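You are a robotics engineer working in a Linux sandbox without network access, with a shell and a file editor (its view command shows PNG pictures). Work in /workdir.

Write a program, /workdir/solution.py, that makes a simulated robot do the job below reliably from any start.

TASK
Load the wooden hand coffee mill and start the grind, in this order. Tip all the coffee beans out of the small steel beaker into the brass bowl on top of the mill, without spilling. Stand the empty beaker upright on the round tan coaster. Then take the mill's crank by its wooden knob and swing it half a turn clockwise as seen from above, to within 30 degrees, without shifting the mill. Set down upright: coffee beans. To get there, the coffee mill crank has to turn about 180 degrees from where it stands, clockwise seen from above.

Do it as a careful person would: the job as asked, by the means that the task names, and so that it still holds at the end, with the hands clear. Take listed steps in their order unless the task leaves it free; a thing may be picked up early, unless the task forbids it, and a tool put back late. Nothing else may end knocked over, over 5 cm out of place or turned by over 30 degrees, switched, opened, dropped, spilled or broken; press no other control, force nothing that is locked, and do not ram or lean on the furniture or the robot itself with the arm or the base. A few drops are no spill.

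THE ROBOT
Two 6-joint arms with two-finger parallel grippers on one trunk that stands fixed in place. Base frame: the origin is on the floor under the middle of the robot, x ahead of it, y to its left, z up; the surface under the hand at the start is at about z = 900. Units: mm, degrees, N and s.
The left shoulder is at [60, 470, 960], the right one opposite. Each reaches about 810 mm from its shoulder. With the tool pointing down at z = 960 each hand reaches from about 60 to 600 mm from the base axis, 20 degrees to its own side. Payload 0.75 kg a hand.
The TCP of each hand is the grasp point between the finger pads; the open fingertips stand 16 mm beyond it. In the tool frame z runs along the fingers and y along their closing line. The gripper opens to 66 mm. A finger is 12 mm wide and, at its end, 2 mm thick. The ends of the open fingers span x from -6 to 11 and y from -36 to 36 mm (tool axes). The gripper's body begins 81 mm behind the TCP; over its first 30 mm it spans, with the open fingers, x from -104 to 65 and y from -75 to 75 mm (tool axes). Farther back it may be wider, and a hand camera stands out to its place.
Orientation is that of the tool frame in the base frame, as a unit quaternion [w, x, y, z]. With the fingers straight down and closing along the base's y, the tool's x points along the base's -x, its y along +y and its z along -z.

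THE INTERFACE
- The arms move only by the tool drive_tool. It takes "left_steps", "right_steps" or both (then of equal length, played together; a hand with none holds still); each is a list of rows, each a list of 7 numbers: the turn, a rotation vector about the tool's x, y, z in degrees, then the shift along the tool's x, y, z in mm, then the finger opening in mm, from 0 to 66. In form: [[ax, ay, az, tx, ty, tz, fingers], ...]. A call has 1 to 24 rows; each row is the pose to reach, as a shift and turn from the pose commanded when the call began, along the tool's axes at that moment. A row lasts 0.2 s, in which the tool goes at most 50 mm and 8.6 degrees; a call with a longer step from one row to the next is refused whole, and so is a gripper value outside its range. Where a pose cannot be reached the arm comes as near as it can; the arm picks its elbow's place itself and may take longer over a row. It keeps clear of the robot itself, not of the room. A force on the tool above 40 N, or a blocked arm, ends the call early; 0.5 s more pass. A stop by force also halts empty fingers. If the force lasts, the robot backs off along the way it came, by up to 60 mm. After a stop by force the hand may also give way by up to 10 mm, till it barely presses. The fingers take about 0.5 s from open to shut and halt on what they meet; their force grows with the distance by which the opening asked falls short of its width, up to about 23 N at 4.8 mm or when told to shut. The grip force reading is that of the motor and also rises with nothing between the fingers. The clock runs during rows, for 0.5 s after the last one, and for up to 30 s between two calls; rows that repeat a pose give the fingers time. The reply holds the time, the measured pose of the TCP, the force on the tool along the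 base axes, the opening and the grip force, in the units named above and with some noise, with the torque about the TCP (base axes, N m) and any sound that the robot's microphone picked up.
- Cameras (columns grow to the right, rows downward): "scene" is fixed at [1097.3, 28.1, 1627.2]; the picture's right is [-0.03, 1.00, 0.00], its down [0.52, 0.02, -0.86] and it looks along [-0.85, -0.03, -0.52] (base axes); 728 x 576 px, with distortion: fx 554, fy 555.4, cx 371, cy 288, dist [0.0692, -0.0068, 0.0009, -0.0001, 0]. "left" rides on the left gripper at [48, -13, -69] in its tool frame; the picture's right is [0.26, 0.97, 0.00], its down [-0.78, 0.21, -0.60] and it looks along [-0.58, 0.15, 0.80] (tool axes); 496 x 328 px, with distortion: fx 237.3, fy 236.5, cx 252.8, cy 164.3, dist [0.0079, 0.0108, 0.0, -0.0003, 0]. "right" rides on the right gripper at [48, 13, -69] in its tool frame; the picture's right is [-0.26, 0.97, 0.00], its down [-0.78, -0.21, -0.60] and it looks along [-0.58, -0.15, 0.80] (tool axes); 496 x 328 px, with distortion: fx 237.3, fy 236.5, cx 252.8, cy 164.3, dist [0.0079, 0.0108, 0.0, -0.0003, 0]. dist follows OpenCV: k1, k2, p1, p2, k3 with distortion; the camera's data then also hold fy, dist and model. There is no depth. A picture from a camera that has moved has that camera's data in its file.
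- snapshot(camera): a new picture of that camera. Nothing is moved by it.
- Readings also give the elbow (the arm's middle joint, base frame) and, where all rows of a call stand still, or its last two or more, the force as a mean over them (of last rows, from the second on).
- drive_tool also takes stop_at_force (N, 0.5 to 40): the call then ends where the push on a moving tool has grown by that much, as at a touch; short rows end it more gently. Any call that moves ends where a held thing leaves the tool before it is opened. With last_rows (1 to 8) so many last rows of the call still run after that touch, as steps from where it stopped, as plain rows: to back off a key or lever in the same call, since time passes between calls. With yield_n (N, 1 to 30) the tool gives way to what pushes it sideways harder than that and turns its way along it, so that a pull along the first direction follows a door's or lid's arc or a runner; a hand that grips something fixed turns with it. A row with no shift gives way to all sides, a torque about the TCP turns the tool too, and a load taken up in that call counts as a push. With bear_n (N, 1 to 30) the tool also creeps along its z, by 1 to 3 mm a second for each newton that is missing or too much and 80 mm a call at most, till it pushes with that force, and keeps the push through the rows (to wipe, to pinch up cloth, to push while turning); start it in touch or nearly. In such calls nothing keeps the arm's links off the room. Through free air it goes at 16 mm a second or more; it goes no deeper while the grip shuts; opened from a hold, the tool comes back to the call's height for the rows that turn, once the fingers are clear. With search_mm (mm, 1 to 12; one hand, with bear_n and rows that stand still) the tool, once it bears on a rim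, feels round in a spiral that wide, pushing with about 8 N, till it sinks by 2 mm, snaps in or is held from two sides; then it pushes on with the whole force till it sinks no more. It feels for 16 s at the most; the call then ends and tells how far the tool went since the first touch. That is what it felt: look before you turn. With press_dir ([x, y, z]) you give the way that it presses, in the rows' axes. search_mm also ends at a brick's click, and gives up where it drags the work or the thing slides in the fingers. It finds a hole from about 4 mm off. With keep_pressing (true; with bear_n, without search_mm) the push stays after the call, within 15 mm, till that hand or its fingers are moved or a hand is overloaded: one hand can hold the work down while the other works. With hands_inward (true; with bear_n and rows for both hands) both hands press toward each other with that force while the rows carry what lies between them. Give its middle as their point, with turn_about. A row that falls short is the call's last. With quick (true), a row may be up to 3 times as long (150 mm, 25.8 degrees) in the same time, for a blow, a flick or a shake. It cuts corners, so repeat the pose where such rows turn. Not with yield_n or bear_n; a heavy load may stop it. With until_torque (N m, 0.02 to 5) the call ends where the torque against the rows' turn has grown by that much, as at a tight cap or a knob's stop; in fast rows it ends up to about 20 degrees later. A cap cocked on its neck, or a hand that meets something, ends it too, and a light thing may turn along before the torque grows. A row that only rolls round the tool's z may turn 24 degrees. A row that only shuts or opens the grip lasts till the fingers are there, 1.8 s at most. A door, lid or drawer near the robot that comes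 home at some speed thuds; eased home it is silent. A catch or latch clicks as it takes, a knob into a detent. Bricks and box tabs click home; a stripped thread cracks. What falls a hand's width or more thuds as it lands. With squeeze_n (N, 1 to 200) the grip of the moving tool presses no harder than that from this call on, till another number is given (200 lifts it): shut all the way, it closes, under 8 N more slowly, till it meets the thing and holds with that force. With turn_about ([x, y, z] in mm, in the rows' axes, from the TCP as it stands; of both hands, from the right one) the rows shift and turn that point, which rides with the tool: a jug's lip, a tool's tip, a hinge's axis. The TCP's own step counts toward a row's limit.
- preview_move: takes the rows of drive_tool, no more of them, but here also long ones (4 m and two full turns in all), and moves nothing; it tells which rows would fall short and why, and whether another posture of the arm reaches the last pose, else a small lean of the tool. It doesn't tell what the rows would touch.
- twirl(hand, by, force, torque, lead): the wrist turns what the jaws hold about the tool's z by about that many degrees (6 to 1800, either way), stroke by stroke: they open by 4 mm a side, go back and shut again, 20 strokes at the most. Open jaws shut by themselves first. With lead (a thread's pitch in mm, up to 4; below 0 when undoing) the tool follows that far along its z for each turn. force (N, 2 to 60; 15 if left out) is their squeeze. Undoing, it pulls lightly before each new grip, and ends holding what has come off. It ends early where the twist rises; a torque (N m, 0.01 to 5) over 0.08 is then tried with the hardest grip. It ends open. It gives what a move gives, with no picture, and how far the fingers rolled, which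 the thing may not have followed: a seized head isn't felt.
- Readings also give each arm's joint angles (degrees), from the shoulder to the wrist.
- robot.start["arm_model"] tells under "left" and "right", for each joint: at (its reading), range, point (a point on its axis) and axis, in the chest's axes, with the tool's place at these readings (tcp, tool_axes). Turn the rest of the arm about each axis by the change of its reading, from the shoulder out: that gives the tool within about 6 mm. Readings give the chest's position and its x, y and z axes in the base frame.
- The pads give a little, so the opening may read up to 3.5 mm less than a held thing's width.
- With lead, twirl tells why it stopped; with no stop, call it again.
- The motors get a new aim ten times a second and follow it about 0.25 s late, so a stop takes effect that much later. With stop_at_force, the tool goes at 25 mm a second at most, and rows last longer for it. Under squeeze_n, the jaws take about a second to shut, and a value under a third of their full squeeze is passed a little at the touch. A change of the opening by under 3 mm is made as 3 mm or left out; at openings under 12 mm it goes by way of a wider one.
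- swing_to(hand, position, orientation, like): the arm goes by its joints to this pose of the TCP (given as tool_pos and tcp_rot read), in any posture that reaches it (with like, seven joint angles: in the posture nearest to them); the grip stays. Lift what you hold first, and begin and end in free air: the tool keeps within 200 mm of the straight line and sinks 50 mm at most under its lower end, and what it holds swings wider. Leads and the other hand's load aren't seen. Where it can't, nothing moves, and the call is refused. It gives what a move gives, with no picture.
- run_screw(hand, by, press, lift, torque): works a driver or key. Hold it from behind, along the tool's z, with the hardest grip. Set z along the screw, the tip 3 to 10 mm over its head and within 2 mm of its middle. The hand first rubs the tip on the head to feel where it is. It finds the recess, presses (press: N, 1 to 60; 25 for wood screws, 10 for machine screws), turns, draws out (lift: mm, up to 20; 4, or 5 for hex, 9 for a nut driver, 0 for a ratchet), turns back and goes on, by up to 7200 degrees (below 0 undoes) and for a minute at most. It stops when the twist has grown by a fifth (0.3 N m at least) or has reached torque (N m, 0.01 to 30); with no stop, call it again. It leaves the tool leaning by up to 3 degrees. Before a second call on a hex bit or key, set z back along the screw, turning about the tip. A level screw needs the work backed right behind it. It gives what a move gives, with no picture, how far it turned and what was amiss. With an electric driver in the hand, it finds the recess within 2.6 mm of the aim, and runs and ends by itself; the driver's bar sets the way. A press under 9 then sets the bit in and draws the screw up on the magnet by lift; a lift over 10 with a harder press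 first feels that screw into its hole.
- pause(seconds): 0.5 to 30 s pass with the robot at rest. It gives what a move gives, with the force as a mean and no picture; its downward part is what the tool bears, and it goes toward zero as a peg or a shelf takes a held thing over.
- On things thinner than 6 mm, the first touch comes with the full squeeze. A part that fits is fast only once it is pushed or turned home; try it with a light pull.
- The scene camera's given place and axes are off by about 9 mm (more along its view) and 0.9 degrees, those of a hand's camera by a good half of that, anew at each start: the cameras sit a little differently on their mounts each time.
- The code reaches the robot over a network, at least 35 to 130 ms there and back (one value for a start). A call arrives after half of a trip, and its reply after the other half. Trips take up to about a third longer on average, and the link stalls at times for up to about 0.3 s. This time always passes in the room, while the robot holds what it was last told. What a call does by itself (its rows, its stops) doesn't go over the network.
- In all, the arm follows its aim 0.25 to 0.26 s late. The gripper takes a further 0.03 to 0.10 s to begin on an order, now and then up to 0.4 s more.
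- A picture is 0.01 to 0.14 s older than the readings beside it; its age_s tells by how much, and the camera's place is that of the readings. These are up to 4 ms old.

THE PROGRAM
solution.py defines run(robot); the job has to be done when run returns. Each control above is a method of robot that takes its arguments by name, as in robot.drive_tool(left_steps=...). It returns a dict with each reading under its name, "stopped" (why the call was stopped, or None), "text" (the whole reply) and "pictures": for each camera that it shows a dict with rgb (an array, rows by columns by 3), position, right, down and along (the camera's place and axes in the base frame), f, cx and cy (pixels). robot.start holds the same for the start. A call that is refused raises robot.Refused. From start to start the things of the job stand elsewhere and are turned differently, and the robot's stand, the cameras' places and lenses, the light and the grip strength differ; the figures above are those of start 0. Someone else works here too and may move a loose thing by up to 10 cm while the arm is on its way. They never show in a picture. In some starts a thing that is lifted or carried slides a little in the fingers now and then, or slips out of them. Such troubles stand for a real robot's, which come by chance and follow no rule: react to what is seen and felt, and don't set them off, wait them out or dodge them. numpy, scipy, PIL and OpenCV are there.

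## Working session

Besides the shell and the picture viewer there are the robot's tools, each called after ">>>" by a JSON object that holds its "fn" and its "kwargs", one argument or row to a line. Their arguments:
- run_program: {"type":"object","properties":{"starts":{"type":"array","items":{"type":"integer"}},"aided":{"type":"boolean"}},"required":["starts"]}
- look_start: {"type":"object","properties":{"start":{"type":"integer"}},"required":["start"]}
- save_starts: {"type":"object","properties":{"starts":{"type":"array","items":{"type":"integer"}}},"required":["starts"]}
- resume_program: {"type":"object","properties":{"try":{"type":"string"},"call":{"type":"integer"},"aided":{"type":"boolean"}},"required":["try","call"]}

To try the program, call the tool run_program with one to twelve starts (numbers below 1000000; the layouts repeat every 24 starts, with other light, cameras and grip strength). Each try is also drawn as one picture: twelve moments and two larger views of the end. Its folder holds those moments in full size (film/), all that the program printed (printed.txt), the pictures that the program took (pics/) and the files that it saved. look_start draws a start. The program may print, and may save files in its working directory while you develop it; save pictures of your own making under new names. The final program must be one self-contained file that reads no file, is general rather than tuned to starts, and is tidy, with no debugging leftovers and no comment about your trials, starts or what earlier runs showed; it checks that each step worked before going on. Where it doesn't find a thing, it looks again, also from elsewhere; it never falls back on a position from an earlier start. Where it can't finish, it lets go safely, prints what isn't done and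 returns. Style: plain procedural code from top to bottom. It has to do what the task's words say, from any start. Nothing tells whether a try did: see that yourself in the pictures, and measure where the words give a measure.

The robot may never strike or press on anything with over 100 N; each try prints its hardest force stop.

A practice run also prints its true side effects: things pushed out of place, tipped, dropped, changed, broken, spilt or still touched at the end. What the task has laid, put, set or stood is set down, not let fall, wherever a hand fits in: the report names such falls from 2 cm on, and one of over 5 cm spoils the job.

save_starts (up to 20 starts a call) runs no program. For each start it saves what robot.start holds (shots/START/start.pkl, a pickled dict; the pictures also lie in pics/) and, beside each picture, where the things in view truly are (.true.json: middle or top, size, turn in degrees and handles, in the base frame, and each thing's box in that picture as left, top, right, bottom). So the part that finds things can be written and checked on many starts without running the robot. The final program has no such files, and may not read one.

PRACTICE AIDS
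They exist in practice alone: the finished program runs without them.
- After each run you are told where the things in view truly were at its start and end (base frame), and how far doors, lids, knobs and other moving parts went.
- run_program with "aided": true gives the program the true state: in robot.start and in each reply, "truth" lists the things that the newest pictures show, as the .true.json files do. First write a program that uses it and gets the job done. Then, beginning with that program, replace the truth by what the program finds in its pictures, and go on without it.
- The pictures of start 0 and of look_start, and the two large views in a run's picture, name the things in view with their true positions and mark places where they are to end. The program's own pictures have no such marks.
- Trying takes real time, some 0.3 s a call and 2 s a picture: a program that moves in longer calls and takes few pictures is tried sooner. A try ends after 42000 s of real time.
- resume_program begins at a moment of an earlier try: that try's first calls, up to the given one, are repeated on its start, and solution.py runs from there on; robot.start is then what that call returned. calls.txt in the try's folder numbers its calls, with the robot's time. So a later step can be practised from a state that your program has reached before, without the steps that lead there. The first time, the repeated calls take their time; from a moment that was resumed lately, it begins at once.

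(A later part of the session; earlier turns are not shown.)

```bash
cd /workdir && cat src/b_motion.py src/c_vision.py
```

```text
# ---------------------------------------------------------------- moving

def friction_lag(hand, q, sense):
    """How far each joint stays above its command, by the way it last moved (sense from -1 to 1)."""
    reach = np.linalg.norm((forward(hand, q)[3] - SHOULDER[hand])[:2])
    rising = np.array([-0.12, -0.33 + 0.0014 * reach, -0.05, -0.3, -0.2, -0.3])
    falling = np.array([0.12, 0.2 + 0.005 * reach, 0.9, 0.3, 0.6, 0.3])
    return (rising * (1 + sense) + falling * (1 - sense)) / 2


def commanded_pose(w, hand, aim):
    """The pose to ask for so that the joints come to read `aim`."""
    arm = w.arms[hand]
    arm.sense = np.clip(arm.sense + (aim - arm.aim) / 0.12, -1, 1)
    arm.aim = aim
    return forward(hand, aim + arm.trim - friction_lag(hand, aim, arm.sense))[:2]


def check_arrival(w, hand):
    arm = w.arms[hand]
    if w.reply["stopped"] or np.linalg.norm(read_pose(w.reply, hand)[0] - arm.command[0]) > 55:
        arm.command, arm.aim = read_pose(w.reply, hand), read_joints(w.reply, hand)
        raise Stuck(f"the {hand} arm was stopped ({w.reply['stopped'] or 'it fell short'})")


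def swing(w, hand, goal):
    """Moves by the joints, through free air, to true joint angles; in two halves if the robot refuses the whole."""
    arm, start = w.arms[hand], aimed_joints(w, hand)
    before = arm.aim, arm.sense
    arm.trim = np.zeros(6)
    pos, rot = commanded_pose(w, hand, goal - w.x[AT[f"{hand} joints"]])
    try:
        w.reply = w.robot.swing_to(hand=hand, position=pos.tolist(),
                                   orientation=np.roll(Rotation.from_matrix(rot).as_quat(), 1).tolist(),
                                   like=np.insert(arm.aim * JOINT_SIGN[hand], 2, 0).tolist())
    except w.robot.Refused:
        arm.aim, arm.sense = before
        if np.abs(goal - start).max() < 10:
            raise Stuck(f"the {hand} arm cannot swing there")
        swing(w, hand, (start + goal) / 2)
        return swing(w, hand, goal)
    arm.command = pos, rot
    check_arrival(w, hand)


def drive(w, hand, poses, **options):
    """Sends tool poses, as the motors read them, and checks that they were played."""
    arm = w.arms[hand]
    for first in range(0, len(poses), 24):
        part, (origin, axes) = poses[first:first + 24], arm.command
        rows = [np.r_[turn_vector(axes.T @ rot), (pos - origin) @ axes, arm.opening].tolist() for pos, rot in part]
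        w.reply = w.robot.drive_tool(**{f"{hand}_steps": rows}, **options)
        arm.command = part[-1]
        check_arrival(w, hand)


def follow(w, hand, path, mm=22.0, degrees=5.0):
    """Moves through true joint angles, by at most so much in a row, allowing for the joints' errors and friction."""
    arm, poses = w.arms[hand], []
    for goal in path - w.x[AT[f"{hand} joints"]]:
        pos, rot, _, _ = forward(hand, np.linspace(arm.aim, goal, 9))
        rows = 8 * max(np.linalg.norm(np.diff(pos, axis=0), axis=1).max() / mm,
                       np.linalg.norm(turn_vector(inverse(rot[:-1]) @ rot[1:]), axis=1).max() / degrees,
                       np.abs(goal - arm.aim).max() / 80)
        poses += [commanded_pose(w, hand, q) for q in np.linspace(arm.aim, goal, int(rows) + 2)[1:]]
    drive(w, hand, poses)


def settle(w, hand, tolerance=1.2):
    """Works off what friction has left between the arm and its aim."""
    arm = w.arms[hand]
    for _ in range(5):
        pos, rot, _, _ = forward(hand, arm.aim + np.vstack([np.zeros(6), 0.1 * np.eye(6)]))
        slopes = np.hstack([pos[1:] - pos[0], 2 * turn_vector(rot[1:] @ rot[0].T)]).T / 0.1
        read_pos, read_rot = read_pose(w.reply, hand)
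        miss = np.r_[pos[0] - read_pos, 2 * turn_vector(rot[0] @ read_rot.T)]
        if np.linalg.norm(miss[:3]) < tolerance and np.linalg.norm(miss[3:]) < 2 * tolerance:
            return
        change = np.clip(np.linalg.solve(slopes.T @ slopes + 0.5 * np.eye(6), slopes.T @ miss), -1, 1)
        change *= np.abs(change) > [0.05, 0.08, 0.08, 0.3, 0.15, 0.3]
        arm.trim = np.clip(arm.trim + change, -2, 2)
        arm.sense = np.where(change != 0, np.sign(change), arm.sense)
        drive(w, hand, [commanded_pose(w, hand, arm.aim)])


def aimed_joints(w, hand):
    return w.arms[hand].aim + w.x[AT[f"{hand} joints"]]


def glide(w, hand, pos, rot, **speed):
    """Moves the tool through true poses."""
    path = joint_path(hand, pos, np.broadcast_to(rot, pos.shape + (3,)), aimed_joints(w, hand))
    if np.isnan(path).any():
        raise Stuck(f"the {hand} arm cannot reach")
    follow(w, hand, path, **speed)


def shift(w, hand, offset, **speed):
    """Moves the tool along a straight line."""
    pos, rot, _, _ = forward(hand, aimed_joints(w, hand))
    steps = int(np.linalg.norm(offset) / 12) + 2
    glide(w, hand, np.linspace(pos, pos + offset, steps)[1:], rot, **speed)


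def set_fingers(w, hand, opening, **options):
    w.arms[hand].opening = opening
    drive(w, hand, [w.arms[hand].command] * 4, **options)
    return w.reply[f"{hand}_width"]


def detours(hand, q):
    """A posture itself, and the same raised, drawn back toward the shoulder and turned to point away from it."""
    pos, rot, _, _ = forward(hand, q)
    up, back, straighten = grid([0, 50, 120, 200, 280], [0, 70, 160], [0, 1])
    outward = unit((pos - SHOULDER[hand]) * [1, 1, 0])
    shifted = pos + up[:, None] * Z - back[:, None] * outward
    turned = about(Z, straighten * wrap(azimuth(outward) - azimuth(rot[:, 2]))) @ rot
    options = joint_path(hand, shifted[1:, None], turned[1:, None], q)[:, 0]
    return np.vstack([q, options[~np.isnan(options).any(1)]])


def leg_cost(w, hand, start, end, least):
    """The cost of straight legs in joint space: their length, more near things, endless under the least clearance."""
    start, end = np.broadcast_arrays(start, end)
    q = np.moveaxis(np.linspace(start, end, 18), 0, -2)
    gap = clearance(w, hand, q)
    pos, rot, _, _ = forward(hand, q)
    step = np.linalg.norm(np.diff(pos, axis=-2), axis=-1) + np.abs(end - start).sum(-1, keepdims=True) / 30
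    cost = (step * (1 + (np.maximum(50 - np.minimum(gap[..., 1:], gap[..., :-1]), 0) / 12) ** 2)).sum(-1)
    allowed = gap.min(-1) > least
    if w.holder == hand:
        upright = (rot @ cup_in_tool(w)[1])[..., 2, 2].min(-1)
        allowed &= (upright > 0.8) | ("pour" in w.done)
        cost += 1500 * (1 - upright)
    return np.where(allowed, cost, np.inf)


def travel(w, hand, goal):
    """Moves to a posture along the cheapest way that keeps clear of everything."""
    start = aimed_joints(w, hand)
    if np.abs(goal - start).max() < 0.5:
        return
    least = min(12, clearance(w, hand, np.array([start, goal])).min() - 3)
    if not w.holder == hand and leg_cost(w, hand, start, goal, 45) < np.inf:
        path = [goal]
    else:
        first, last = detours(hand, start), detours(hand, goal)
        cost = (leg_cost(w, hand, start, first, least)[:, None] + leg_cost(w, hand, last, goal, least)
                + np.array([leg_cost(w, hand, q, last, least) for q in first]))
        if np.isinf(cost.min()):
            raise Stuck(f"the {hand} arm finds no free way")
        i, j = np.unravel_index(cost.argmin(), cost.shape)
        path = [first[i]] * int(i > 0) + [last[j]] * int(j > 0) + [goal]
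    for q in path:
        swing(w, hand, q)


def path_merit(w, hand, q, enough, skip=(), width=OPEN):
    """Rates joint paths of shape (n, steps, 6): by their clearance up to `enough`, less for fast or cramped joints."""
    gap = clearance(w, hand, q, skip, width).min(-1)
    q = np.nan_to_num(q)
    haste = np.maximum(np.abs(np.diff(q, axis=-2)).max((-1, -2), initial=0) - 12, 0)
    straight_wrist = np.maximum(15 - np.abs(q[..., 4]).min(-1), 0)
    cramped = np.maximum(12 - np.minimum(q - JOINT_LOW, JOINT_HIGH - q).min((-1, -2)), 0)
    stretched = np.maximum(48 - q[..., 2].min(-1), 0)
    return np.minimum(gap, enough) - 0.6 * haste - 0.15 * straight_wrist - 0.3 * cramped - 0.3 * stretched


# ---------------------------------------------------------------- pictures

def make_view(picture):
    """A picture with its lens; `rot` turns base axes into the camera's right, down and along."""
    left, _, right = np.linalg.svd(np.array([picture["right"], picture["down"], picture["along"]], float))
    rgb = np.asarray(picture["rgb"], np.float32)[..., :3]
    return SimpleNamespace(
        rot=left @ right, eye=np.array(picture["position"], float),
        focal=np.array([picture["f"], picture.get("fy", picture["f"])]), centre=np.array([picture["cx"], picture["cy"]]),
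        dist=np.array(picture.get("dist", [0] * 5), float), image=cv2.GaussianBlur(rgb, (0, 0), 0.55) / 140,
        fingers=np.zeros(rgb.shape[:2], np.float32))


def project(view, points):
    local = (points - view.eye) @ view.rot.T
    depth = np.maximum(local[..., 2], 1.0)
    x, y = local[..., 0] / depth, local[..., 1] / depth
    k1, k2, p1, p2, k3 = view.dist
    r2 = np.minimum(x * x + y * y, 3)
    gain = 1 + r2 * (k1 + r2 * (k2 + r2 * k3))
    bent = np.stack([x * gain + 2 * p1 * x * y + p2 * (r2 + 2 * x * x),
                     y * gain + 2 * p2 * x * y + p1 * (r2 + 2 * y * y)], -1)
    return bent * view.focal + view.centre


def sample(image, pixels):
    """The image's channels at pixels of shape (n, ..., 2)."""
    where = pixels.astype(np.float32).reshape(len(pixels), -1, 2)
    values = cv2.remap(image, where, None, cv2.INTER_LINEAR, borderMode=cv2.BORDER_REPLICATE)
    return values.reshape(pixels.shape[:-1] + (-1,))


def in_picture(view, pixels):
    inside = ((pixels > 3) & (pixels < np.array(view.fingers.shape[::-1]) - 4)).all(-1)
    return inside & (sample(view.fingers, pixels)[..., 0] < 0.5)


def edge_normals(view, points, tangents, outward):
    """The pixels of edge points, and unit vectors across the edge there that point outward."""
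    pixels = project(view, points)
    along = unit(project(view, points + 0.2 * tangents) - pixels)
    across = np.stack([along[..., 1], -along[..., 0]], -1)
    sign = ((project(view, points + 0.2 * outward) - pixels) * across).sum(-1, keepdims=True)
    return pixels, np.where(sign < 0, -across, across)


def find_edges(view, pixels, normals, polarity, reach):
    """Along each normal, the offset of the likeliest edge and its strength from 0 to 1.

    Polarity 1 asks for an edge that gets brighter outward, -1 for one that gets darker, 0 for any.
    """
    steps = np.arange(-reach - 1, reach + 1.1, 0.5)
    line = pixels[:, None] + steps[:, None] * normals[:, None]
    aside = (normals[:, ::-1] * [1, -1])[:, None]
    profile = sum(sample(view.image, line + k * aside) for k in (-1, 0, 1)) / 3
    change = profile[:, 2:] - profile[:, :-2]
    slope = np.where(polarity[:, None] == 0, np.linalg.norm(change, axis=2), polarity[:, None] * change.sum(2) * 0.58)
    middle = slope[:, 1:-1]
    peaks = (middle >= slope[:, :-2]) & (middle > slope[:, 2:])
    merit = peaks * np.sqrt(np.maximum(middle, 0)) * np.exp(-(steps[2:-2] / reach) ** 2)
    best, row = merit.argmax(1) + 1, np.arange(len(pixels))
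    before, top, after = (slope[row, best + k] for k in (-1, 0, 1))
    offset = steps[best + 1] + 0.5 * np.clip(0.5 * (before - after) / np.minimum(before - 2 * top + after, -1e-6), -1, 1)
    return offset, np.clip(top / 0.1, 0, 1) * (merit.max(1) > 0)


def robust_step(misfit, value, weights, prior, reach):
    """Lowers the weighted misfit in pixels plus the prior's pull to zero; gives the value and its information."""
    scale = max(0.5, reach / 4)
    for _ in range(3):
        now = misfit(value)
        slopes = np.stack([(misfit(value + step) - now) / 0.01 for step in 0.01 * np.eye(len(value))], 1)
        weighted = slopes * (weights / (1 + (now / scale) ** 2) / (2 * scale) ** 2)[:, None]
        information = slopes.T @ weighted + prior
        value = value - np.linalg.solve(information, weighted.T @ now + prior @ value)
    return value, information


def finger_edges(width):
    """Points, tangents and outward directions along the outline of the two fingers, in the tool's frame."""
    lines = [((8.75, 0, 16), (-0.96, -0.08, 15.85), Z, np.linspace(0.25, 0.75, 6)),
             ((-0.96, -0.08, 15.85), (-15.5, 3.96, -24), -Y, np.linspace(0.08, 1, 14)),
             ((8.75, 2.06, 16), (16.8, 19.4, -24), Z, np.linspace(0.08, 0.7, 14))]
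    edges = []
    for mirror in ([1, 1, 1], [1, -1, 1]):
        for a, b, outward, shares in lines:
            a, b = (np.array([a, b]) + width / 2 * Y) * mirror
            edges += [(a + share * (b - a), unit(b - a), outward * mirror) for share in shares]
    return np.array(edges).transpose(1, 0, 2)


def find_mount(picture, reply, hand):
    """A hand camera's place and rotation in the tool's frame, from the fingers in its picture."""
    view = make_view(picture)
    pos, rot = read_pose(reply, hand)
    eye, axes = rot.T @ (view.eye - pos), view.rot @ rot
    points, tangents, outward = finger_edges(reply[f"{hand}_width"])
    view.image = 0.5 * np.log(view.image + 0.1)

    def mounted(error):
        view.eye, view.rot = eye + error[3:], axes @ turn(error[:3])
        return view

    error, prior = np.zeros(6), np.diag(np.array([0.5] * 3 + [4.5] * 3) ** -2)
    for reach in (40, 30, 20, 12, 8, 5, 3, 2, 2):
        if reach == 3:
            view.image = make_view(picture).image
        pixels, normals = edge_normals(mounted(error), points, tangents, outward)
        offset, strength = find_edges(view, pixels, normals, np.ones(len(points)), reach)
        error, _ = robust_step(lambda e: ((project(mounted(e), points) - pixels) * normals).sum(1) - offset,
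                               error, strength, prior, reach)
    mounted(error)
    return SimpleNamespace(eye=view.eye, rot=view.rot, quality=np.mean((np.abs(offset) < 1) & (strength > 0.2)))


def finger_mask(view, mount, width):
    lens = SimpleNamespace(**{**vars(view), "eye": mount.eye, "rot": mount.rot})
    corners = np.array([(8.75, 0, 16), (8.75, 2, 16), (-1, 0, 16), (-24, 6.5, -48), (22, 30, -48), (22, 6, -48)])
    mask = np.zeros_like(view.fingers)
    for mirror in ([1, 1, 1], [1, -1, 1]):
        cv2.fillConvexPoly(mask, cv2.convexHull(project(lens, (corners + width / 2 * Y) * mirror).astype(np.int32)), 1)
    return cv2.dilate(mask, np.ones((7, 7)))


def camera_pose(w, view, x=None):
    """A camera's place and rotation, as the filter has them."""
    x = w.x if x is None else x
    error = x[AT[f"{view.camera} lens"]]
    if view.camera == "scene":
        return view.given.eye + error[3:], view.given.rot @ turn(error[:3])
    pos, rot = tool_pose(w, view.camera, x)
    mount, tilt, tips = w.mounts[view.camera], turn(error), 10 * Z
    return pos + rot @ (tips + tilt @ (mount.eye - tips)), mount.rot @ (rot @ tilt).T


def snapshot(w, camera):
    """A new picture, with the arms at rest; the joints' errors may have changed with the posture since the last."""
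    w.reply = w.robot.pause(seconds=0.6)
    for hand in HANDS:
        q, at = read_joints(w.reply, hand), AT[f"{hand} joints"]
        travel = min(np.linalg.norm(q - w.pictured[hand]) / 100, 1.5)
        w.cov[at, at] += np.diag(JOINT_DRIFT ** 2) * (travel + 0.03)
        w.pictured[hand] = q
    picture = w.robot.snapshot(camera=camera)["pictures"][camera]
    view = make_view(picture)
    view.camera, view.given = camera, SimpleNamespace(eye=view.eye, rot=view.rot)
    if camera != "scene":
        view.fingers = finger_mask(view, w.mounts[camera], w.reply[f"{camera}_width"])
    view.eye, view.rot = camera_pose(w, view)
    return view


# ---------------------------------------------------------------- outlines of the things

def box_edges(solid, eye):
    _, half, low, _, high, _ = solid
    edges, shares = [], np.linspace(-0.9, 0.9, 10)[:, None]
    for angle in (0, 90, 180, 270):
        face, along = toward(angle), toward(angle + 90)
        seen = eye @ face > half
        for height, cap_seen in ((low, eye[2] < low), (high, eye[2] > high)):
            if seen or cap_seen:
                edges.append((half * (face + shares * along) + height * Z, along, face, 0))
        if seen != (eye @ along > half):
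            edges.append((half * (face + along) + np.arange(low + 5, high, 8)[:, None] * Z, Z, face, 0))
    return edges


def cone_edges(solid, eye, ends):
    _, r0, low, r1, high, x = solid
    eye, flare = eye - x * X, (r1 - r0) / (high - low)
    radius_at_eye, edges = r0 + flare * (eye[2] - low), []
    around = toward(np.arange(0, 360, 7.5 if r0 > 20 else 20))
    for end, radius, height, cap_seen in (("foot", r0, low, eye[2] < low), ("top", r1, high, eye[2] > high)):
        out = around[(around @ eye > radius_at_eye) != cap_seen]
        if end in ends:
            edges.append((x * X + radius * out + height * Z, np.cross(Z, out), out, 0))
    if abs(radius_at_eye) < np.hypot(eye[0], eye[1]):
        heights = np.arange(low + 2.5, high, 4)[:, None]
        for side in (-1, 1):
            out = toward(azimuth(eye) + side * np.degrees(np.arccos(radius_at_eye / np.hypot(eye[0], eye[1]))))
            edges.append((x * X + (r0 + flare * (heights - low)) * out + heights * Z, unit(flare * out + Z), out, 0))
    return edges


def rim_edges(rim, eye, focal):
    """The two sides of a thin bright rim; blur keeps them about a pixel from its middle at least."""
    radius, height, half = rim
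    out = toward(np.arange(0, 360, 6))
    middle, tangent = radius * out + height * Z, np.cross(Z, out)
    across = unit(np.cross(eye - middle, tangent))
    across *= np.sign((across * out).sum(1, keepdims=True) + 1e-9)
    half = np.hypot(half, 0.75 * np.linalg.norm(eye - height * Z) / focal)
    return [(middle - half * across, tangent, across, 1), (middle + half * across, tangent, across, -1)]


def blocked(points, eye, solid):
    """Whether a solid stands between each point and the eye."""
    kind, r0, low, r1, high, x = solid
    flare = (r1 - r0) / (high - low)
    faces = toward(np.arange(0, 360, 90 if kind == "box" else 15)) - flare * Z
    limits = np.r_[r0 - flare * low + x * faces[:, 0], high, -low] - 0.9
    faces = np.vstack([faces, Z, -Z])
    rate = (eye - points) @ faces.T + 1e-9
    crossing = (limits - points @ faces.T) / rate
    return np.where(rate < 0, crossing, 0).max(-1) < np.where(rate > 0, crossing, 1).min(-1)


def outline(name, eye, focal):
    """Points, tangents, outward directions and polarities of a thing's edges, seen from an eye in its frame."""
    edges, rims = [], []
    open_top = name in RIMS and unit(eye - RIMS[name][1] * Z)[2] > 0.15
    if open_top:
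        rims = rim_edges(RIMS[name], eye, focal)
    for solid in SOLIDS[name]:
        ends = solid[0] + (" top" if name == "cup" and not open_top else "")
        edges += box_edges(solid, eye) if solid[0] == "box" else cone_edges(solid, eye, ends)
    if name == "crank":
        along = np.arange(10, 60, 3)[:, None] * X + CRANK_TOP * Z
        edges += [(along + 6 * side * Y, X, side * Y, -1) for side in (-1, 1)]
    points, tangents, outward, polarity = (
        np.vstack([np.broadcast_to(edge[k], edge[0].shape) for edge in rims + edges]) for k in range(4))
    hidden = np.any([blocked(points, eye, solid) for solid in SOLIDS[name]], 0)
    hidden[:sum(len(rim[0]) for rim in rims)] = False
    return points[~hidden], tangents[~hidden], outward[~hidden], polarity[~hidden, 0]


def in_sight(w, camera, eye, name, points):
    """Whether points of a thing are seen past the other things and the arms."""
    seen = np.ones(points.shape[:-1], bool)
    for other in sorted(w.known - {name, "coaster"}):
        foot, rot = thing_pose(w, other)
        for solid in SOLIDS[other]:
            seen &= ~blocked((points - foot) @ rot, (eye - foot) @ rot, solid)
    for hand in HANDS:
        if hand != camera:
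            for centre, radius in zip(*arm_balls(hand, true_joints(w, hand), w.reply[f"{hand}_width"])):
                seen &= to_rod(centre, points, eye, radius) > 0
    return seen


def seen_outline(w, view, name, foot, rot):
    """The part of a thing's outline that the picture can show, relative to its foot, and its share of the whole."""
    points, tangents, outward, polarity = outline(name, (view.eye - foot) @ rot, view.focal[0])
    points, tangents, outward = points @ rot.T, tangents @ rot.T, outward @ rot.T
    seen = in_picture(view, project(view, foot + points)) & in_sight(w, view.camera, view.eye, name, foot + points)
    return points[seen], tangents[seen], outward[seen], polarity[seen], seen.mean()


# ---------------------------------------------------------------- fitting, searching and the filter

def pose_slopes(w, view, name, x):
    """How a thing's turn and shift against the camera change with the filter's state."""
    def relative(state):
        eye, axes = camera_pose(w, view, state)
        foot, rot = thing_pose(w, name, state)
        return (axes @ (foot - eye)) @ view.rot, view.rot.T @ axes @ rot

    foot, rot = relative(x)
    parts = [f"{view.camera} lens", f"{view.camera} joints", name, "mill" if name == "crank" else name]
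    parts += [f"{w.holder} joints", "grasp"] if name == "cup" and w.holder else []
    slopes = np.zeros((6, len(x)))
    for part in set(parts) & set(AT):
        for k in range(AT[part].start, AT[part].stop):
            moved_foot, moved_rot = relative(x + 0.01 * (np.arange(len(x)) == k))
            slopes[:, k] = np.r_[turn_vector(moved_rot @ rot.T), moved_foot - foot] / 0.01
    return slopes


def fit(w, view, name, x, cov, guess=None):
    """Fits a thing's outline, from its place in the state x or in a guess. Gives the new state and how well it fits."""
    view.eye, view.rot = camera_pose(w, view, x)
    foot, rot = thing_pose(w, name, x)
    slopes = pose_slopes(w, view, name, x)
    ray = foot - view.eye
    spread = slopes @ cov @ slopes.T + np.diag([0.3] * 3 + [0.4] * 3) ** 2
    spread[3:, 3:] += np.outer(ray, ray) * 0.005 ** 2
    prior, error = np.linalg.inv(spread), np.zeros(6) if guess is None else slopes @ (guess - x)
    blur = np.sqrt(np.trace(spread[3:, 3:])) * view.focal[0] / max(np.linalg.norm(ray), 100) * (guess is None)
    for reach in [r for r in (10, 8, 6, 4) if r < 2.5 * blur + 2] + [3, 2, 2]:
        turned = turn(error[:3])
        points, tangents, outward, polarity, share = seen_outline(w, view, name, foot + error[3:], turned @ rot)
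        if len(points) < 15:
            return SimpleNamespace(quality=0.0, share=0.0, surprise=0.0)
        pixels, normals = edge_normals(view, foot + error[3:] + points, tangents, outward)
        offset, strength = find_edges(view, pixels, normals, polarity, reach)
        points = points @ turned

        def misfit(e):
            return ((project(view, foot + e[3:] + points @ turn(e[:3]).T) - pixels) * normals).sum(1) - offset

        error, information = robust_step(misfit, error, strength, prior, reach)
    gain = cov @ slopes.T @ prior
    return SimpleNamespace(
        quality=np.mean(np.minimum(2 * strength, 1) * np.exp(-(misfit(error) / 0.9) ** 2)), share=share,
        surprise=error @ prior @ error, x=x + gain @ error,
        cov=cov - gain @ (spread - np.linalg.inv(information)) @ gain.T)


def reset(x, cov, part, value, sigma):
    """The filter's state with one part set anew."""
    x, cov, at = x.copy(), cov.copy(), AT[part]
    x[at], cov[at, :], cov[:, at] = value, 0, 0
    cov[at, at] = np.diag(np.square(sigma))
    return x, cov


def colours(view, points):
    """Median brightness, blueness and greenness (as logarithms) at groups of points of shape (n, m, 3)."""
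    red, green, blue = np.moveaxis(np.log(sample(view.image, project(view, points)) + 0.06), -1, 0)
    return np.moveaxis(np.median([(red + green) / 2, blue - red, green - red], axis=-1), 0, -1)


def looks_like(view, name, feet):
    """From 0 to 1, how well the colours at these places suit a thing that stands there."""
    ring = toward(np.arange(0, 360, 30))
    spots = np.stack(grid(np.arange(280, 620, 20), np.arange(-350, 350, 20), [TABLE]), 1)
    spots = spots[in_picture(view, project(view, spots))]
    if len(spots) < 10:
        return np.ones(len(feet))
    table = colours(view, spots[:, None])
    table = np.median(table[table[:, 0] >= np.percentile(table[:, 0], 45)], 0)

    def shade(radius, height):
        return (colours(view, feet[:, None] + radius * ring + height * Z) - table).T

    def above(value, low, high):
        return np.clip((value - low) / (high - low), 0, 1)

    if name == "mill":
        light, blue, _ = shade(45, 70)
        return above(-light, 0.05, 0.3) * above(-blue - table[1], 0.05, 0.2)
    if name == "cup":
        light, blue, green = shade(17, CUP_HEIGHT)
        return above(-light, 0.1, 0.4) * above(0.45 - np.abs(blue + table[1]) - np.abs(green + table[2]), 0, 0.15)
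    (light, blue, green), (_, blue_around, _) = shade(38, COASTER_HEIGHT), shade(60, 0)
    return above(blue_around - blue, 0.02, 0.1) * above(light, -0.9, -0.6) * above(green, -0.3, -0.18)


def likely_places(w, view, name, low, high):
    """The few places (x, y, yaw) in a rectangle of the table where a thing's outline suits the picture best."""
    distance = np.linalg.norm(np.r_[(low + high) / 2, TABLE + 50] - view.eye)
    step = np.clip(3 * distance / view.focal[0], 3, 5)
    soft = cv2.GaussianBlur(view.image, (0, 0), 0.5 * step * view.focal[0] / distance)
    slope_x, slope_y = (cv2.Sobel(soft, cv2.CV_32F, dx, 1 - dx, scale=1 / 8) for dx in (1, 0))
    field = np.dstack([slope_x.sum(2), slope_y.sum(2), (slope_x ** 2 - slope_y ** 2).sum(2), 2 * (slope_x * slope_y).sum(2)])
    size = np.sqrt(np.hypot(field[..., 2], field[..., 3]))[..., None] + 0.025
    field /= np.dstack([1.7 * size, 1.7 * size, size ** 2, size ** 2])
    found = []
    for corner in zip(*grid(np.arange(low[0], high[0], 60), np.arange(low[1], high[1], 60))):
        feet = np.stack(grid(np.arange(0, 60, step), np.arange(0, 60, step), [TABLE]), 1) + [*corner, 0]
        feet = feet[in_picture(view, project(view, feet + SOLIDS[name][-1][4] / 2 * Z)) & (feet[:, :2] <= high).all(1)
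                    & (np.linalg.norm(feet + MIDDLE[name] * Z - view.eye, axis=1) > 80 + MIDDLE[name] / 4)]
        feet = feet[looks_like(view, name, feet) > 0.3] if len(feet) else feet
        for yaw in (np.arange(-45, 45, 9) if name == "mill" else [0]) if len(feet) else []:
            rot, middle = about(Z, yaw), feet.mean(0)
            points, tangents, outward, polarity = outline(name, (view.eye - middle) @ rot, view.focal[0])
            keep = polarity >= 0
            points, polarity = points[keep] @ rot.T, polarity[keep]
            nx, ny = edge_normals(view, middle + points, tangents[keep] @ rot.T, outward[keep] @ rot.T)[1].T
            pixels = project(view, feet[:, None] + points)
            gx, gy, along, askew = np.moveaxis(sample(field, pixels), -1, 0)
            suits = np.where(polarity > 0, gx * nx + gy * ny, along * (nx * nx - ny * ny) + askew * 2 * nx * ny)
            score = (suits * in_picture(view, pixels)).mean(1)
            found.append((score.max(), *feet[score.argmax(), :2], yaw))
    places = []
    for _, *place in sorted(found, reverse=True):
        if len(places) < 4 and all(np.hypot(place[0] - p[0], place[1] - p[1]) > 12 for p in places):
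            places.append(place)
    return places


def search(w, view, name, low, high):
    """The best fit of a thing that may stand anywhere in a rectangle of the table."""
    view.eye, view.rot = camera_pose(w, view)
    best = SimpleNamespace(quality=0.0, share=0.0, surprise=0.0)
    for x, y, yaw in likely_places(w, view, name, low, high):
        raised = COASTER_HEIGHT * ("coaster" in w.known and np.linalg.norm(w.x[AT["coaster"]] - [x, y]) < 35)
        value, sigma = {"mill": ([x, y, yaw], [25, 25, 6]), "cup": ([x, y, raised], [20, 20, 1]),
                        "coaster": ([x, y], [20, 20])}[name]
        result = fit(w, view, name, *reset(w.x, w.cov, name, value, sigma))
        if result.share > 0.35:
            result.quality *= looks_like(view, name, np.array([[x, y, TABLE]]))[0] ** 0.3
            best = max(best, result, key=lambda r: r.quality)
    return best
```

```bash
cd /workdir && cat src/d_look.py
```

```text
# ---------------------------------------------------------------- looking

def adopt(w, name, result):
    """Takes a fit into the filter if it is good."""
    if result.quality < GOOD_FIT[name]:
        return False
    w.x, w.cov = result.x, result.cov
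    w.known.add(name)
    return True


def find_crank(w, view):
    """Finds the crank from above, where its steel arm is a bright stripe across the dark bowl."""
    view.eye, view.rot = camera_pose(w, view)
    angles = np.arange(0, 360, 2.0)
    middle = thing_pose(w, "mill")[0] + CRANK_TOP * Z + toward(angles)[:, None] * np.arange(13, 46, 2)[:, None]
    on, left, right = (np.log(sample(view.image, project(view, middle + side * toward(angles + 90)[:, None])) + 0.1)
                       [..., 2] for side in (0, -11, 11))
    contrast = np.mean(on - np.maximum(left, right), 1)
    contrast = np.mean([np.roll(contrast, k) for k in (-2, -1, 0, 1, 2)], 0)
    result = fit(w, view, "crank", *reset(w.x, w.cov, "crank", angles[contrast.argmax()], [4]))
    result.quality = contrast.max() * (result.share > 0.5)
    return adopt(w, "crank", result)


def find_bridge(w, view):
    """Tells from which of the mill's four sides the dark iron bridge reaches over the brass bowl."""
    view.eye, view.rot = camera_pose(w, view)
    sides = np.arange(0, 360, 90)
    rays = toward(w.x[AT["mill"]][2] + sides)[:, None] * np.linspace(18, 44, 12)[:, None]
    light, blue, _ = colours(view, thing_pose(w, "mill")[0] + rays + 180 * Z).T
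    w.x[AT["bridge"]] = sides[np.argmax(blue - 0.2 * light)]


def observe(w, view, name):
    """Measures a thing that stands on the table: where it was, or near by if it fits clearly better there."""
    view.eye, view.rot = camera_pose(w, view)
    foot, rot = thing_pose(w, name)
    if seen_outline(w, view, name, foot, rot)[4] < 0.4:
        return False
    result = search(w, view, name, foot[:2] - 130, foot[:2] + 130)
    fits = [fit(w, view, name, w.x, w.cov, guess) for guess in ([None, result.x] if result.quality else [None])]
    unmoved = max(fits, key=lambda each: each.quality * (each.surprise < 25))
    if unmoved.surprise < 25 and unmoved.quality > result.quality - 0.08:
        result = unmoved
    found = adopt(w, name, result)
    if found and name == "mill" and np.linalg.norm(thing_pose(w, name)[0] - foot) > 25:
        w.known.discard("crank")
    return found


def look(w, hand, target, elevation, distance, heading=None, room=45):
    """Takes a picture of a point from about this elevation, distance and heading, with a free line of sight."""
    mount, now = w.mounts[hand], aimed_joints(w, hand)
    ray = unit(np.array([0, -0.22, 1])) @ mount.rot
    align = about(unit(np.cross(ray, Z)), np.degrees(np.arccos(ray[2])))
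    aside, steeper, roll, farther = grid(np.arange(-75, 76, 15), [-16, -8, 0, 8], np.arange(0, 360, 30), [0, 45, 90])
    wanted = azimuth(target - SHOULDER[hand]) if heading is None else heading
    frame = pointing(wanted + aside, elevation + steeper, roll)
    eyes, rot = target - (distance + farther)[:, None] * frame[..., 2], frame @ align
    q = joint_path(hand, (eyes - rot @ mount.eye)[:, None], rot[:, None])
    merit = (path_merit(w, hand, q, room) - 0.5 * np.abs(steeper) - 0.06 * farther
             - (0.02 if heading is None else 0.2) * np.abs(aside) - 0.02 * np.abs(np.nan_to_num(q[:, 0]) - now).sum(1))
    around = target + 40 * np.vstack([0 * Z, toward(np.arange(0, 360, 60))])
    best = np.argsort(-merit)[:150]
    hidden = [1 - in_sight(w, hand, eyes[k], "mill" if target[2] > TABLE + 100 else "cup", around).mean() for k in best]
    goal = q[best[np.argmax(merit[best] - 60 * np.array(hidden))], 0]
    if clearance(w, hand, goal) < 15:
        raise Stuck(f"the {hand} hand finds no place to look from")
    travel(w, hand, goal)
    return snapshot(w, hand)


def middle_of(w, name):
    return thing_pose(w, name)[0] + MIDDLE[name] * Z


def find(w, name):
    """Searches the whole table for a thing: with the scene camera, then with the hands' cameras from above."""
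    w.known.discard(name)
    if adopt(w, name, search(w, snapshot(w, "scene"), name, *WORK_AREA)):
        return
    spots = [("left", 400, 180), ("left", 430, 0), ("right", 400, -280), ("right", 430, -50), ("left", 480, 330)]
    for elevation in (70, 50):
        for hand, x, y in spots if name != "cup" else spots[2:] + spots[:2]:
            spot = np.array([x, y, TABLE])
            if hand != w.holder:
                view = look(w, hand, spot, elevation, 380)
                if adopt(w, name, search(w, view, name, spot[:2] - 190, spot[:2] + 190)):
                    return
                rest(w, hand)
    raise Stuck(f"the {name} is nowhere to be seen")


def inspect(w, hand, name, elevation, distance):
    """Looks at a thing from near by until it is seen where it is expected; gives that picture."""
    for attempt in range(6):
        target = middle_of(w, name)
        heading = azimuth(target - SHOULDER[hand]) + (-40, 40)[attempt % 2] if attempt > 1 else None
        view = look(w, hand, target, elevation, distance + 15 * attempt, heading)
        if observe(w, view, name):
            if np.linalg.norm(middle_of(w, name) - target) < 50:
                return view
        elif attempt % 2:
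            find(w, name)
    raise Stuck(f"the {name} cannot be made out")


def inspect_mill(w, hand):
    """Measures the mill, its crank and its bridge from above."""
    for elevation in (72, 80, 64):
        view = inspect(w, hand, "mill", elevation, 260)
        if find_crank(w, view):
            find_bridge(w, view)
            return view
    raise Stuck("the crank cannot be made out")


def rest(w, hand):
    travel(w, hand, w.arms[hand].home)
```

```bash
cd /workdir && cat src/e_job.py
```

```text
# ---------------------------------------------------------------- the beaker

def corner_path(pos, rot, back, up):
    """Tool poses (..., steps) that come `back` mm along the fingers' line to `pos`, and then rise by `up`."""
    offsets = (np.r_[np.linspace(-back, 0, 6), np.zeros(4)][:, None] * rot[..., None, :, 2]
               + np.r_[np.zeros(5), np.linspace(0, up, 5)][:, None] * Z)
    return pos[..., None, :] + offsets, np.broadcast_to(rot[..., None, :, :], offsets.shape + (3,))


def best_at_table(w, hand, pos, rot, penalty):
    """Of tool poses at a beaker that stands, the best one: its merit, its joint path in and up, and its rotation.

    The hand keeps to the robot's side of the beaker, since other things may stand beyond it.
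    """
    q = joint_path(hand, *corner_path(pos, rot, 70, 55))
    centres, radii = arm_balls(hand, np.nan_to_num(q[:, :6]), OPEN)
    beyond = np.maximum((centres[..., 0] + radii).max((1, 2)) - np.maximum(pos[..., 0] + 50, 470), 0)
    merit = (path_merit(w, hand, q, 28, ("cup", "table")) - penalty - 0.5 * beyond
             - 0.06 * np.abs(np.nan_to_num(q[..., 3])).max(1))
    best = merit.argmax()
    return SimpleNamespace(merit=merit[best], path=q[best], rot=rot[best])


def plan_grip(w, hand, foot):
    heading, pitch = grid(azimuth(foot - SHOULDER[hand]) + np.arange(-80, 81, 8), [23, 27, 33, 40])
    return best_at_table(w, hand, foot + GRIP_HEIGHT * Z, pointing(heading, pitch), 0.8 * (pitch - 23))


def plan_set_down(w, hand, foot):
    held, lean = cup_in_tool(w)
    rot = about(Z, azimuth(foot - SHOULDER[hand]) + np.arange(-80, 81, 5) - azimuth(lean[2])) @ lean.T
    return best_at_table(w, hand, foot - rot @ held, rot, 0)


def holds_cup(w, hand):
    return abs(w.reply[f"{hand}_width"] - GRIP_WIDTH) < 7


def pick_cup(w, hand):
    """Takes the beaker by its sides and lifts it."""
    for _ in range(6):
        observe(w, inspect(w, hand, "cup", 55, 240), "mill")
        foot = thing_pose(w, "cup")[0]
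        plan = plan_grip(w, hand, foot)
        if plan.merit < -20:
            raise Stuck("the beaker is out of reach")
        travel(w, hand, plan.path[0])
        for steps in (slice(0, 3), slice(3, 6)):
            if not observe(w, snapshot(w, hand), "cup") or np.linalg.norm(thing_pose(w, "cup")[0] - foot) > 15:
                break
            line = corner_path(thing_pose(w, "cup")[0] + GRIP_HEIGHT * Z, plan.rot, 70, 0)[0]
            glide(w, hand, line[steps], plan.rot, mm=8)
            settle(w, hand)
        else:
            set_fingers(w, hand, 0, squeeze_n=200)
            if holds_cup(w, hand):
                pos, rot = tool_pose(w, hand)
                held = (thing_pose(w, "cup")[0] - pos) @ rot
                w.holder, w.grasp = hand, (held - Y * (held + GRIP_HEIGHT * rot[2])[1], rot.T)
                w.x, w.cov = reset(w.x, w.cov, "grasp", 0, PRIOR["grasp"])
                shift(w, hand, 20 * Z, mm=6)
                if holds_cup(w, hand):
                    shift(w, hand, 35 * Z, mm=10)
                    return
                w.holder = None
            set_fingers(w, hand, OPEN)
        follow(w, hand, plan.path[:1], mm=10)
    raise Stuck("the beaker cannot be picked up")


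def observe_held(w, view):
    """Measures how the beaker sits in the fingers; it may have slid."""
    result = fit(w, view, "cup", w.x, w.cov)
    if result.quality > 0.7 and result.surprise < 25:
        return adopt(w, "cup", result)
    up = cup_in_tool(w)[1][:, 2]
    tries = [reset(w.x, w.cov, "grasp", w.x[AT["grasp"]] + np.r_[tip * Y, slide * up], [5.0] * 6)
             for tip, slide in zip(*grid([-15, 0, 15], [-14, -6, 2, 10]))]
    return adopt(w, "cup", max((fit(w, view, "cup", *state) for state in tries), key=lambda result: result.quality))


def set_down(w, hand, foot, rot):
    """Lowers the held beaker until it stands, lets go and draws the hand back."""
    pos = foot - rot @ cup_in_tool(w)[0]
    glide(w, hand, np.linspace(pos + 40 * Z, pos + 7 * Z, 4), rot, mm=8)
    settle(w, hand)
    for _ in range(9):
        shift(w, hand, -3 * Z, mm=2)
        held_up = tool_pose(w, hand)[0][2] - forward(hand, aimed_joints(w, hand))[0][2]
        if held_up > 3.5:
            break
    else:
        raise Stuck("the beaker finds no ground")
    shift(w, hand, (held_up - 1.5) * Z, mm=2)
    place = thing_pose(w, "cup")[0]
    set_fingers(w, hand, OPEN)
    w.holder = None
    w.x, w.cov = reset(w.x, w.cov, "cup", [place[0], place[1], foot[2] - TABLE], [3, 3, 0.5])
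    shift(w, hand, -70 * rot[:, 2], mm=8)


def hand_over(w):
    """Passes the beaker to the other hand by way of a free spot on the table."""
    giver, taker = w.holder, OTHER[w.holder]
    spots = np.stack(grid([330, 365, 400], np.arange(-200, 201, 25), [TABLE]), 1)
    for name, room in (("mill", 145), ("coaster", 95)):
        spots = spots[np.linalg.norm(spots - thing_pose(w, name)[0], axis=1) > room]
    spot = max(spots, key=lambda s: min(plan_set_down(w, giver, s).merit, plan_grip(w, taker, s).merit) - 0.02 * s[0])
    plan = plan_set_down(w, giver, spot)
    if plan.merit < -10:
        raise Stuck("there is no spot that both hands reach")
    travel(w, giver, plan.path[-1])
    set_down(w, giver, spot, plan.rot)
    rest(w, giver)
    pick_cup(w, taker)


def stand_on_coaster(w):
    """Stands the held beaker on the coaster and checks that it is there."""
    for _ in range(6):
        hand, watcher = w.holder, OTHER[w.holder]
        top = thing_pose(w, "coaster")[0] + COASTER_HEIGHT * Z
        plan = plan_set_down(w, hand, top)
        if plan.merit < 12:
            hand_over(w)
            continue
        travel(w, hand, plan.path[-1])
        observe_held(w, inspect(w, watcher, "coaster", 45, 260))
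        rest(w, watcher)
        if np.linalg.norm(thing_pose(w, "coaster")[0][:2] - top[:2]) > 20:
            continue
        set_down(w, hand, thing_pose(w, "coaster")[0] + COASTER_HEIGHT * Z, plan.rot)
        observe(w, inspect(w, hand, "cup", 60, 240), "coaster")
        if np.linalg.norm(w.x[AT["cup"]][:2] - w.x[AT["coaster"]]) < 14:
            return rest(w, hand)
        pick_cup(w, hand)
    raise Stuck("the beaker does not come to stand on the coaster")


# ---------------------------------------------------------------- the pour

def pour_poses(w, side, swivel, lift, tilt):
    """Tool poses (..., tilts) that pour from one side of the bowl; `swivel` is the hand's angle round the beaker."""
    foot, lean = cup_in_tool(w)
    side, swivel, lift = (np.asarray(value, float)[..., None] for value in (side, swivel, lift))
    lip = (thing_pose(w, "mill")[0] + toward(side) * np.interp(tilt, POUR_TILT, POUR_RADIUS)[:, None]
           + (BOWL_TOP + lift + np.interp(tilt, POUR_TILT, POUR_HEIGHT))[..., None] * Z)
    cup = about(Z, side + 180) @ about(Y, tilt)
    rot = cup @ about(Z, -swivel - azimuth(lean[2])) @ lean.T
    return lip - apply(cup, [CUP_RIM, 0, CUP_HEIGHT]) - apply(rot, foot), rot


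def plan_pour(w, hand):
    """The side, swivel and extra height for a pour that keeps clear of the mill, its bridge and its crank."""
    mill = thing_pose(w, "mill")[0]
    side, swivel, lift = grid(azimuth(SHOULDER[hand] - mill) + np.arange(-120, 121, 10), np.arange(-110, 111, 10),
                              [0, 6, 12])
    q = joint_path(hand, *pour_poses(w, side, swivel, lift, np.linspace(0, POUR_TILT[-1], 11)))
    in_the_way = w.x[AT["mill"]][2] + w.x[AT["bridge"]][0], w.x[AT["crank"]][0]
    free = np.min([np.abs(wrap(side - angle)) for angle in in_the_way], 0)
    beyond = np.maximum(forward(hand, np.nan_to_num(q))[3][..., 0].max(1) - mill[0] + 50, 0)
    merit = (path_merit(w, hand, q, 30, width=GRIP_WIDTH) - 1.2 * lift + 0.05 * free - 0.2 * np.maximum(65 - free, 0)
             - 0.03 * beyond - 4 * np.maximum(5 - clearance(w, hand, q, width=GRIP_WIDTH).min(1), 0))
    best = merit.argmax()
    if clearance(w, hand, q[best], width=GRIP_WIDTH).min() < 2:
        raise Stuck("there is no room to pour")
    return (side[best], swivel[best], lift[best]), q[best]


def pour(w):
    """Tips the beans into the bowl while the other hand's camera watches."""
    hand, watcher = w.holder, OTHER[w.holder]
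    rest(w, watcher)
    way, path = plan_pour(w, hand)
    travel(w, hand, path[0])
    target = thing_pose(w, "mill")[0] + BOWL_TOP * Z + 45 * toward(way[0])
    view = look(w, watcher, target, 52, 240, way[0])
    observe(w, view, "mill")
    observe_held(w, view)
    for first, last, degrees in ((0, 45, 4), (45, 70, 3), (70, 90, 1.2), (90, 105, 1.2), (105, 130, 1.2)):
        glide(w, hand, *pour_poses(w, *way, np.arange(first + 5, last + 1, 5.0)), degrees=degrees, mm=8)
        settle(w, hand)
        view = snapshot(w, watcher)
        observe(w, view, "mill")
        observe_held(w, view)
    glide(w, hand, *pour_poses(w, *way, np.arange(125, 44, -5.0)), degrees=4, mm=10)
    view = snapshot(w, watcher)
    observe(w, view, "mill")
    observe_held(w, view)
    glide(w, hand, *pour_poses(w, *way, np.arange(40, -1, -5.0)))
    w.done.add("pour")
    rest(w, watcher)


# ---------------------------------------------------------------- the crank

def stroke_poses(w, heading, pitch, sweep, along):
    """Tool poses (..., steps) that come down on the knob, take it clockwise by `sweep` and rise again.

    The hand turns with the crank by the share `along`; `heading` is its heading halfway.
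    """
    share = np.r_[0, 0, np.linspace(0, 1, 13), 1, 1]
    height = KNOB_GRIP + np.r_[50, 25, np.zeros(13), 25, 50]
    pos = thing_pose(w, "mill")[0] + CRANK_LENGTH * toward(w.x[AT["crank"]][0] - sweep * share) + height[:, None] * Z
    heading, pitch = (np.asarray(value, float)[..., None] for value in (heading, pitch))
    rot = pointing(heading - along * sweep * (share - 0.5), pitch + 0 * share)
    return pos - 3 * rot[..., 2] - 3 * rot[..., 0], rot


def plan_stroke(w, hand, sweep, along):
    heading, pitch = grid(azimuth(thing_pose(w, "mill")[0] - SHOULDER[hand]) + np.arange(-60, 61, 6), np.arange(10, 66, 5))
    q = joint_path(hand, *stroke_poses(w, heading, pitch, sweep, along))
    merit = path_merit(w, hand, q, 16, ("crank",), 40) - 0.03 * np.abs(np.nan_to_num(q[..., 3])).max(1)
    best = merit.argmax()
    return SimpleNamespace(merit=merit[best], path=q[best], way=(heading[best], pitch[best], sweep, along))


def turn_crank(w):
    """Takes the crank by its knob half a turn clockwise."""
    hand = max(HANDS, key=lambda h: plan_stroke(w, h, 180, 0).merit)
    inspect_mill(w, hand)
    plan = plan_stroke(w, hand, 180, 0)
    travel(w, hand, plan.path[0])
    observe(w, snapshot(w, hand), "mill")
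    pos, rot = stroke_poses(w, *plan.way)
    glide(w, hand, pos[:3], rot[:3], mm=8)
    settle(w, hand)
    set_fingers(w, hand, 0, squeeze_n=8)
    glide(w, hand, pos[3:-2], rot[3:-2], mm=4)
    set_fingers(w, hand, OPEN)
    glide(w, hand, pos[-2:], rot[-2:], mm=8)
    inspect_mill(w, hand)
    rest(w, hand)


# ---------------------------------------------------------------- the job

def begin(robot):
    """The program's knowledge of the world, before it has seen anything."""
    start = robot.start
    w = SimpleNamespace(robot=robot, reply=start, x=np.zeros(ENDS[-1]), known=set(), holder=None, grasp=None, done=set(),
                        cov=np.diag(np.concatenate(list(PRIOR.values())) ** 2), pictured={}, mounts={}, arms={})
    for hand in HANDS:
        q = w.pictured[hand] = read_joints(start, hand)
        w.mounts[hand] = find_mount(start["pictures"][hand], start, hand)
        w.arms[hand] = SimpleNamespace(command=None, aim=q, home=q, sense=np.zeros(6), trim=np.zeros(6), opening=OPEN)
    return w


def run(robot):
    w = begin(robot)
    for name in ("mill", "cup", "coaster"):
        find(w, name)
    observe(w, inspect_mill(w, "left"), "coaster")
    rest(w, "left")
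    pick_cup(w, "right")
    pour(w)
    stand_on_coaster(w)
    turn_crank(w)
```

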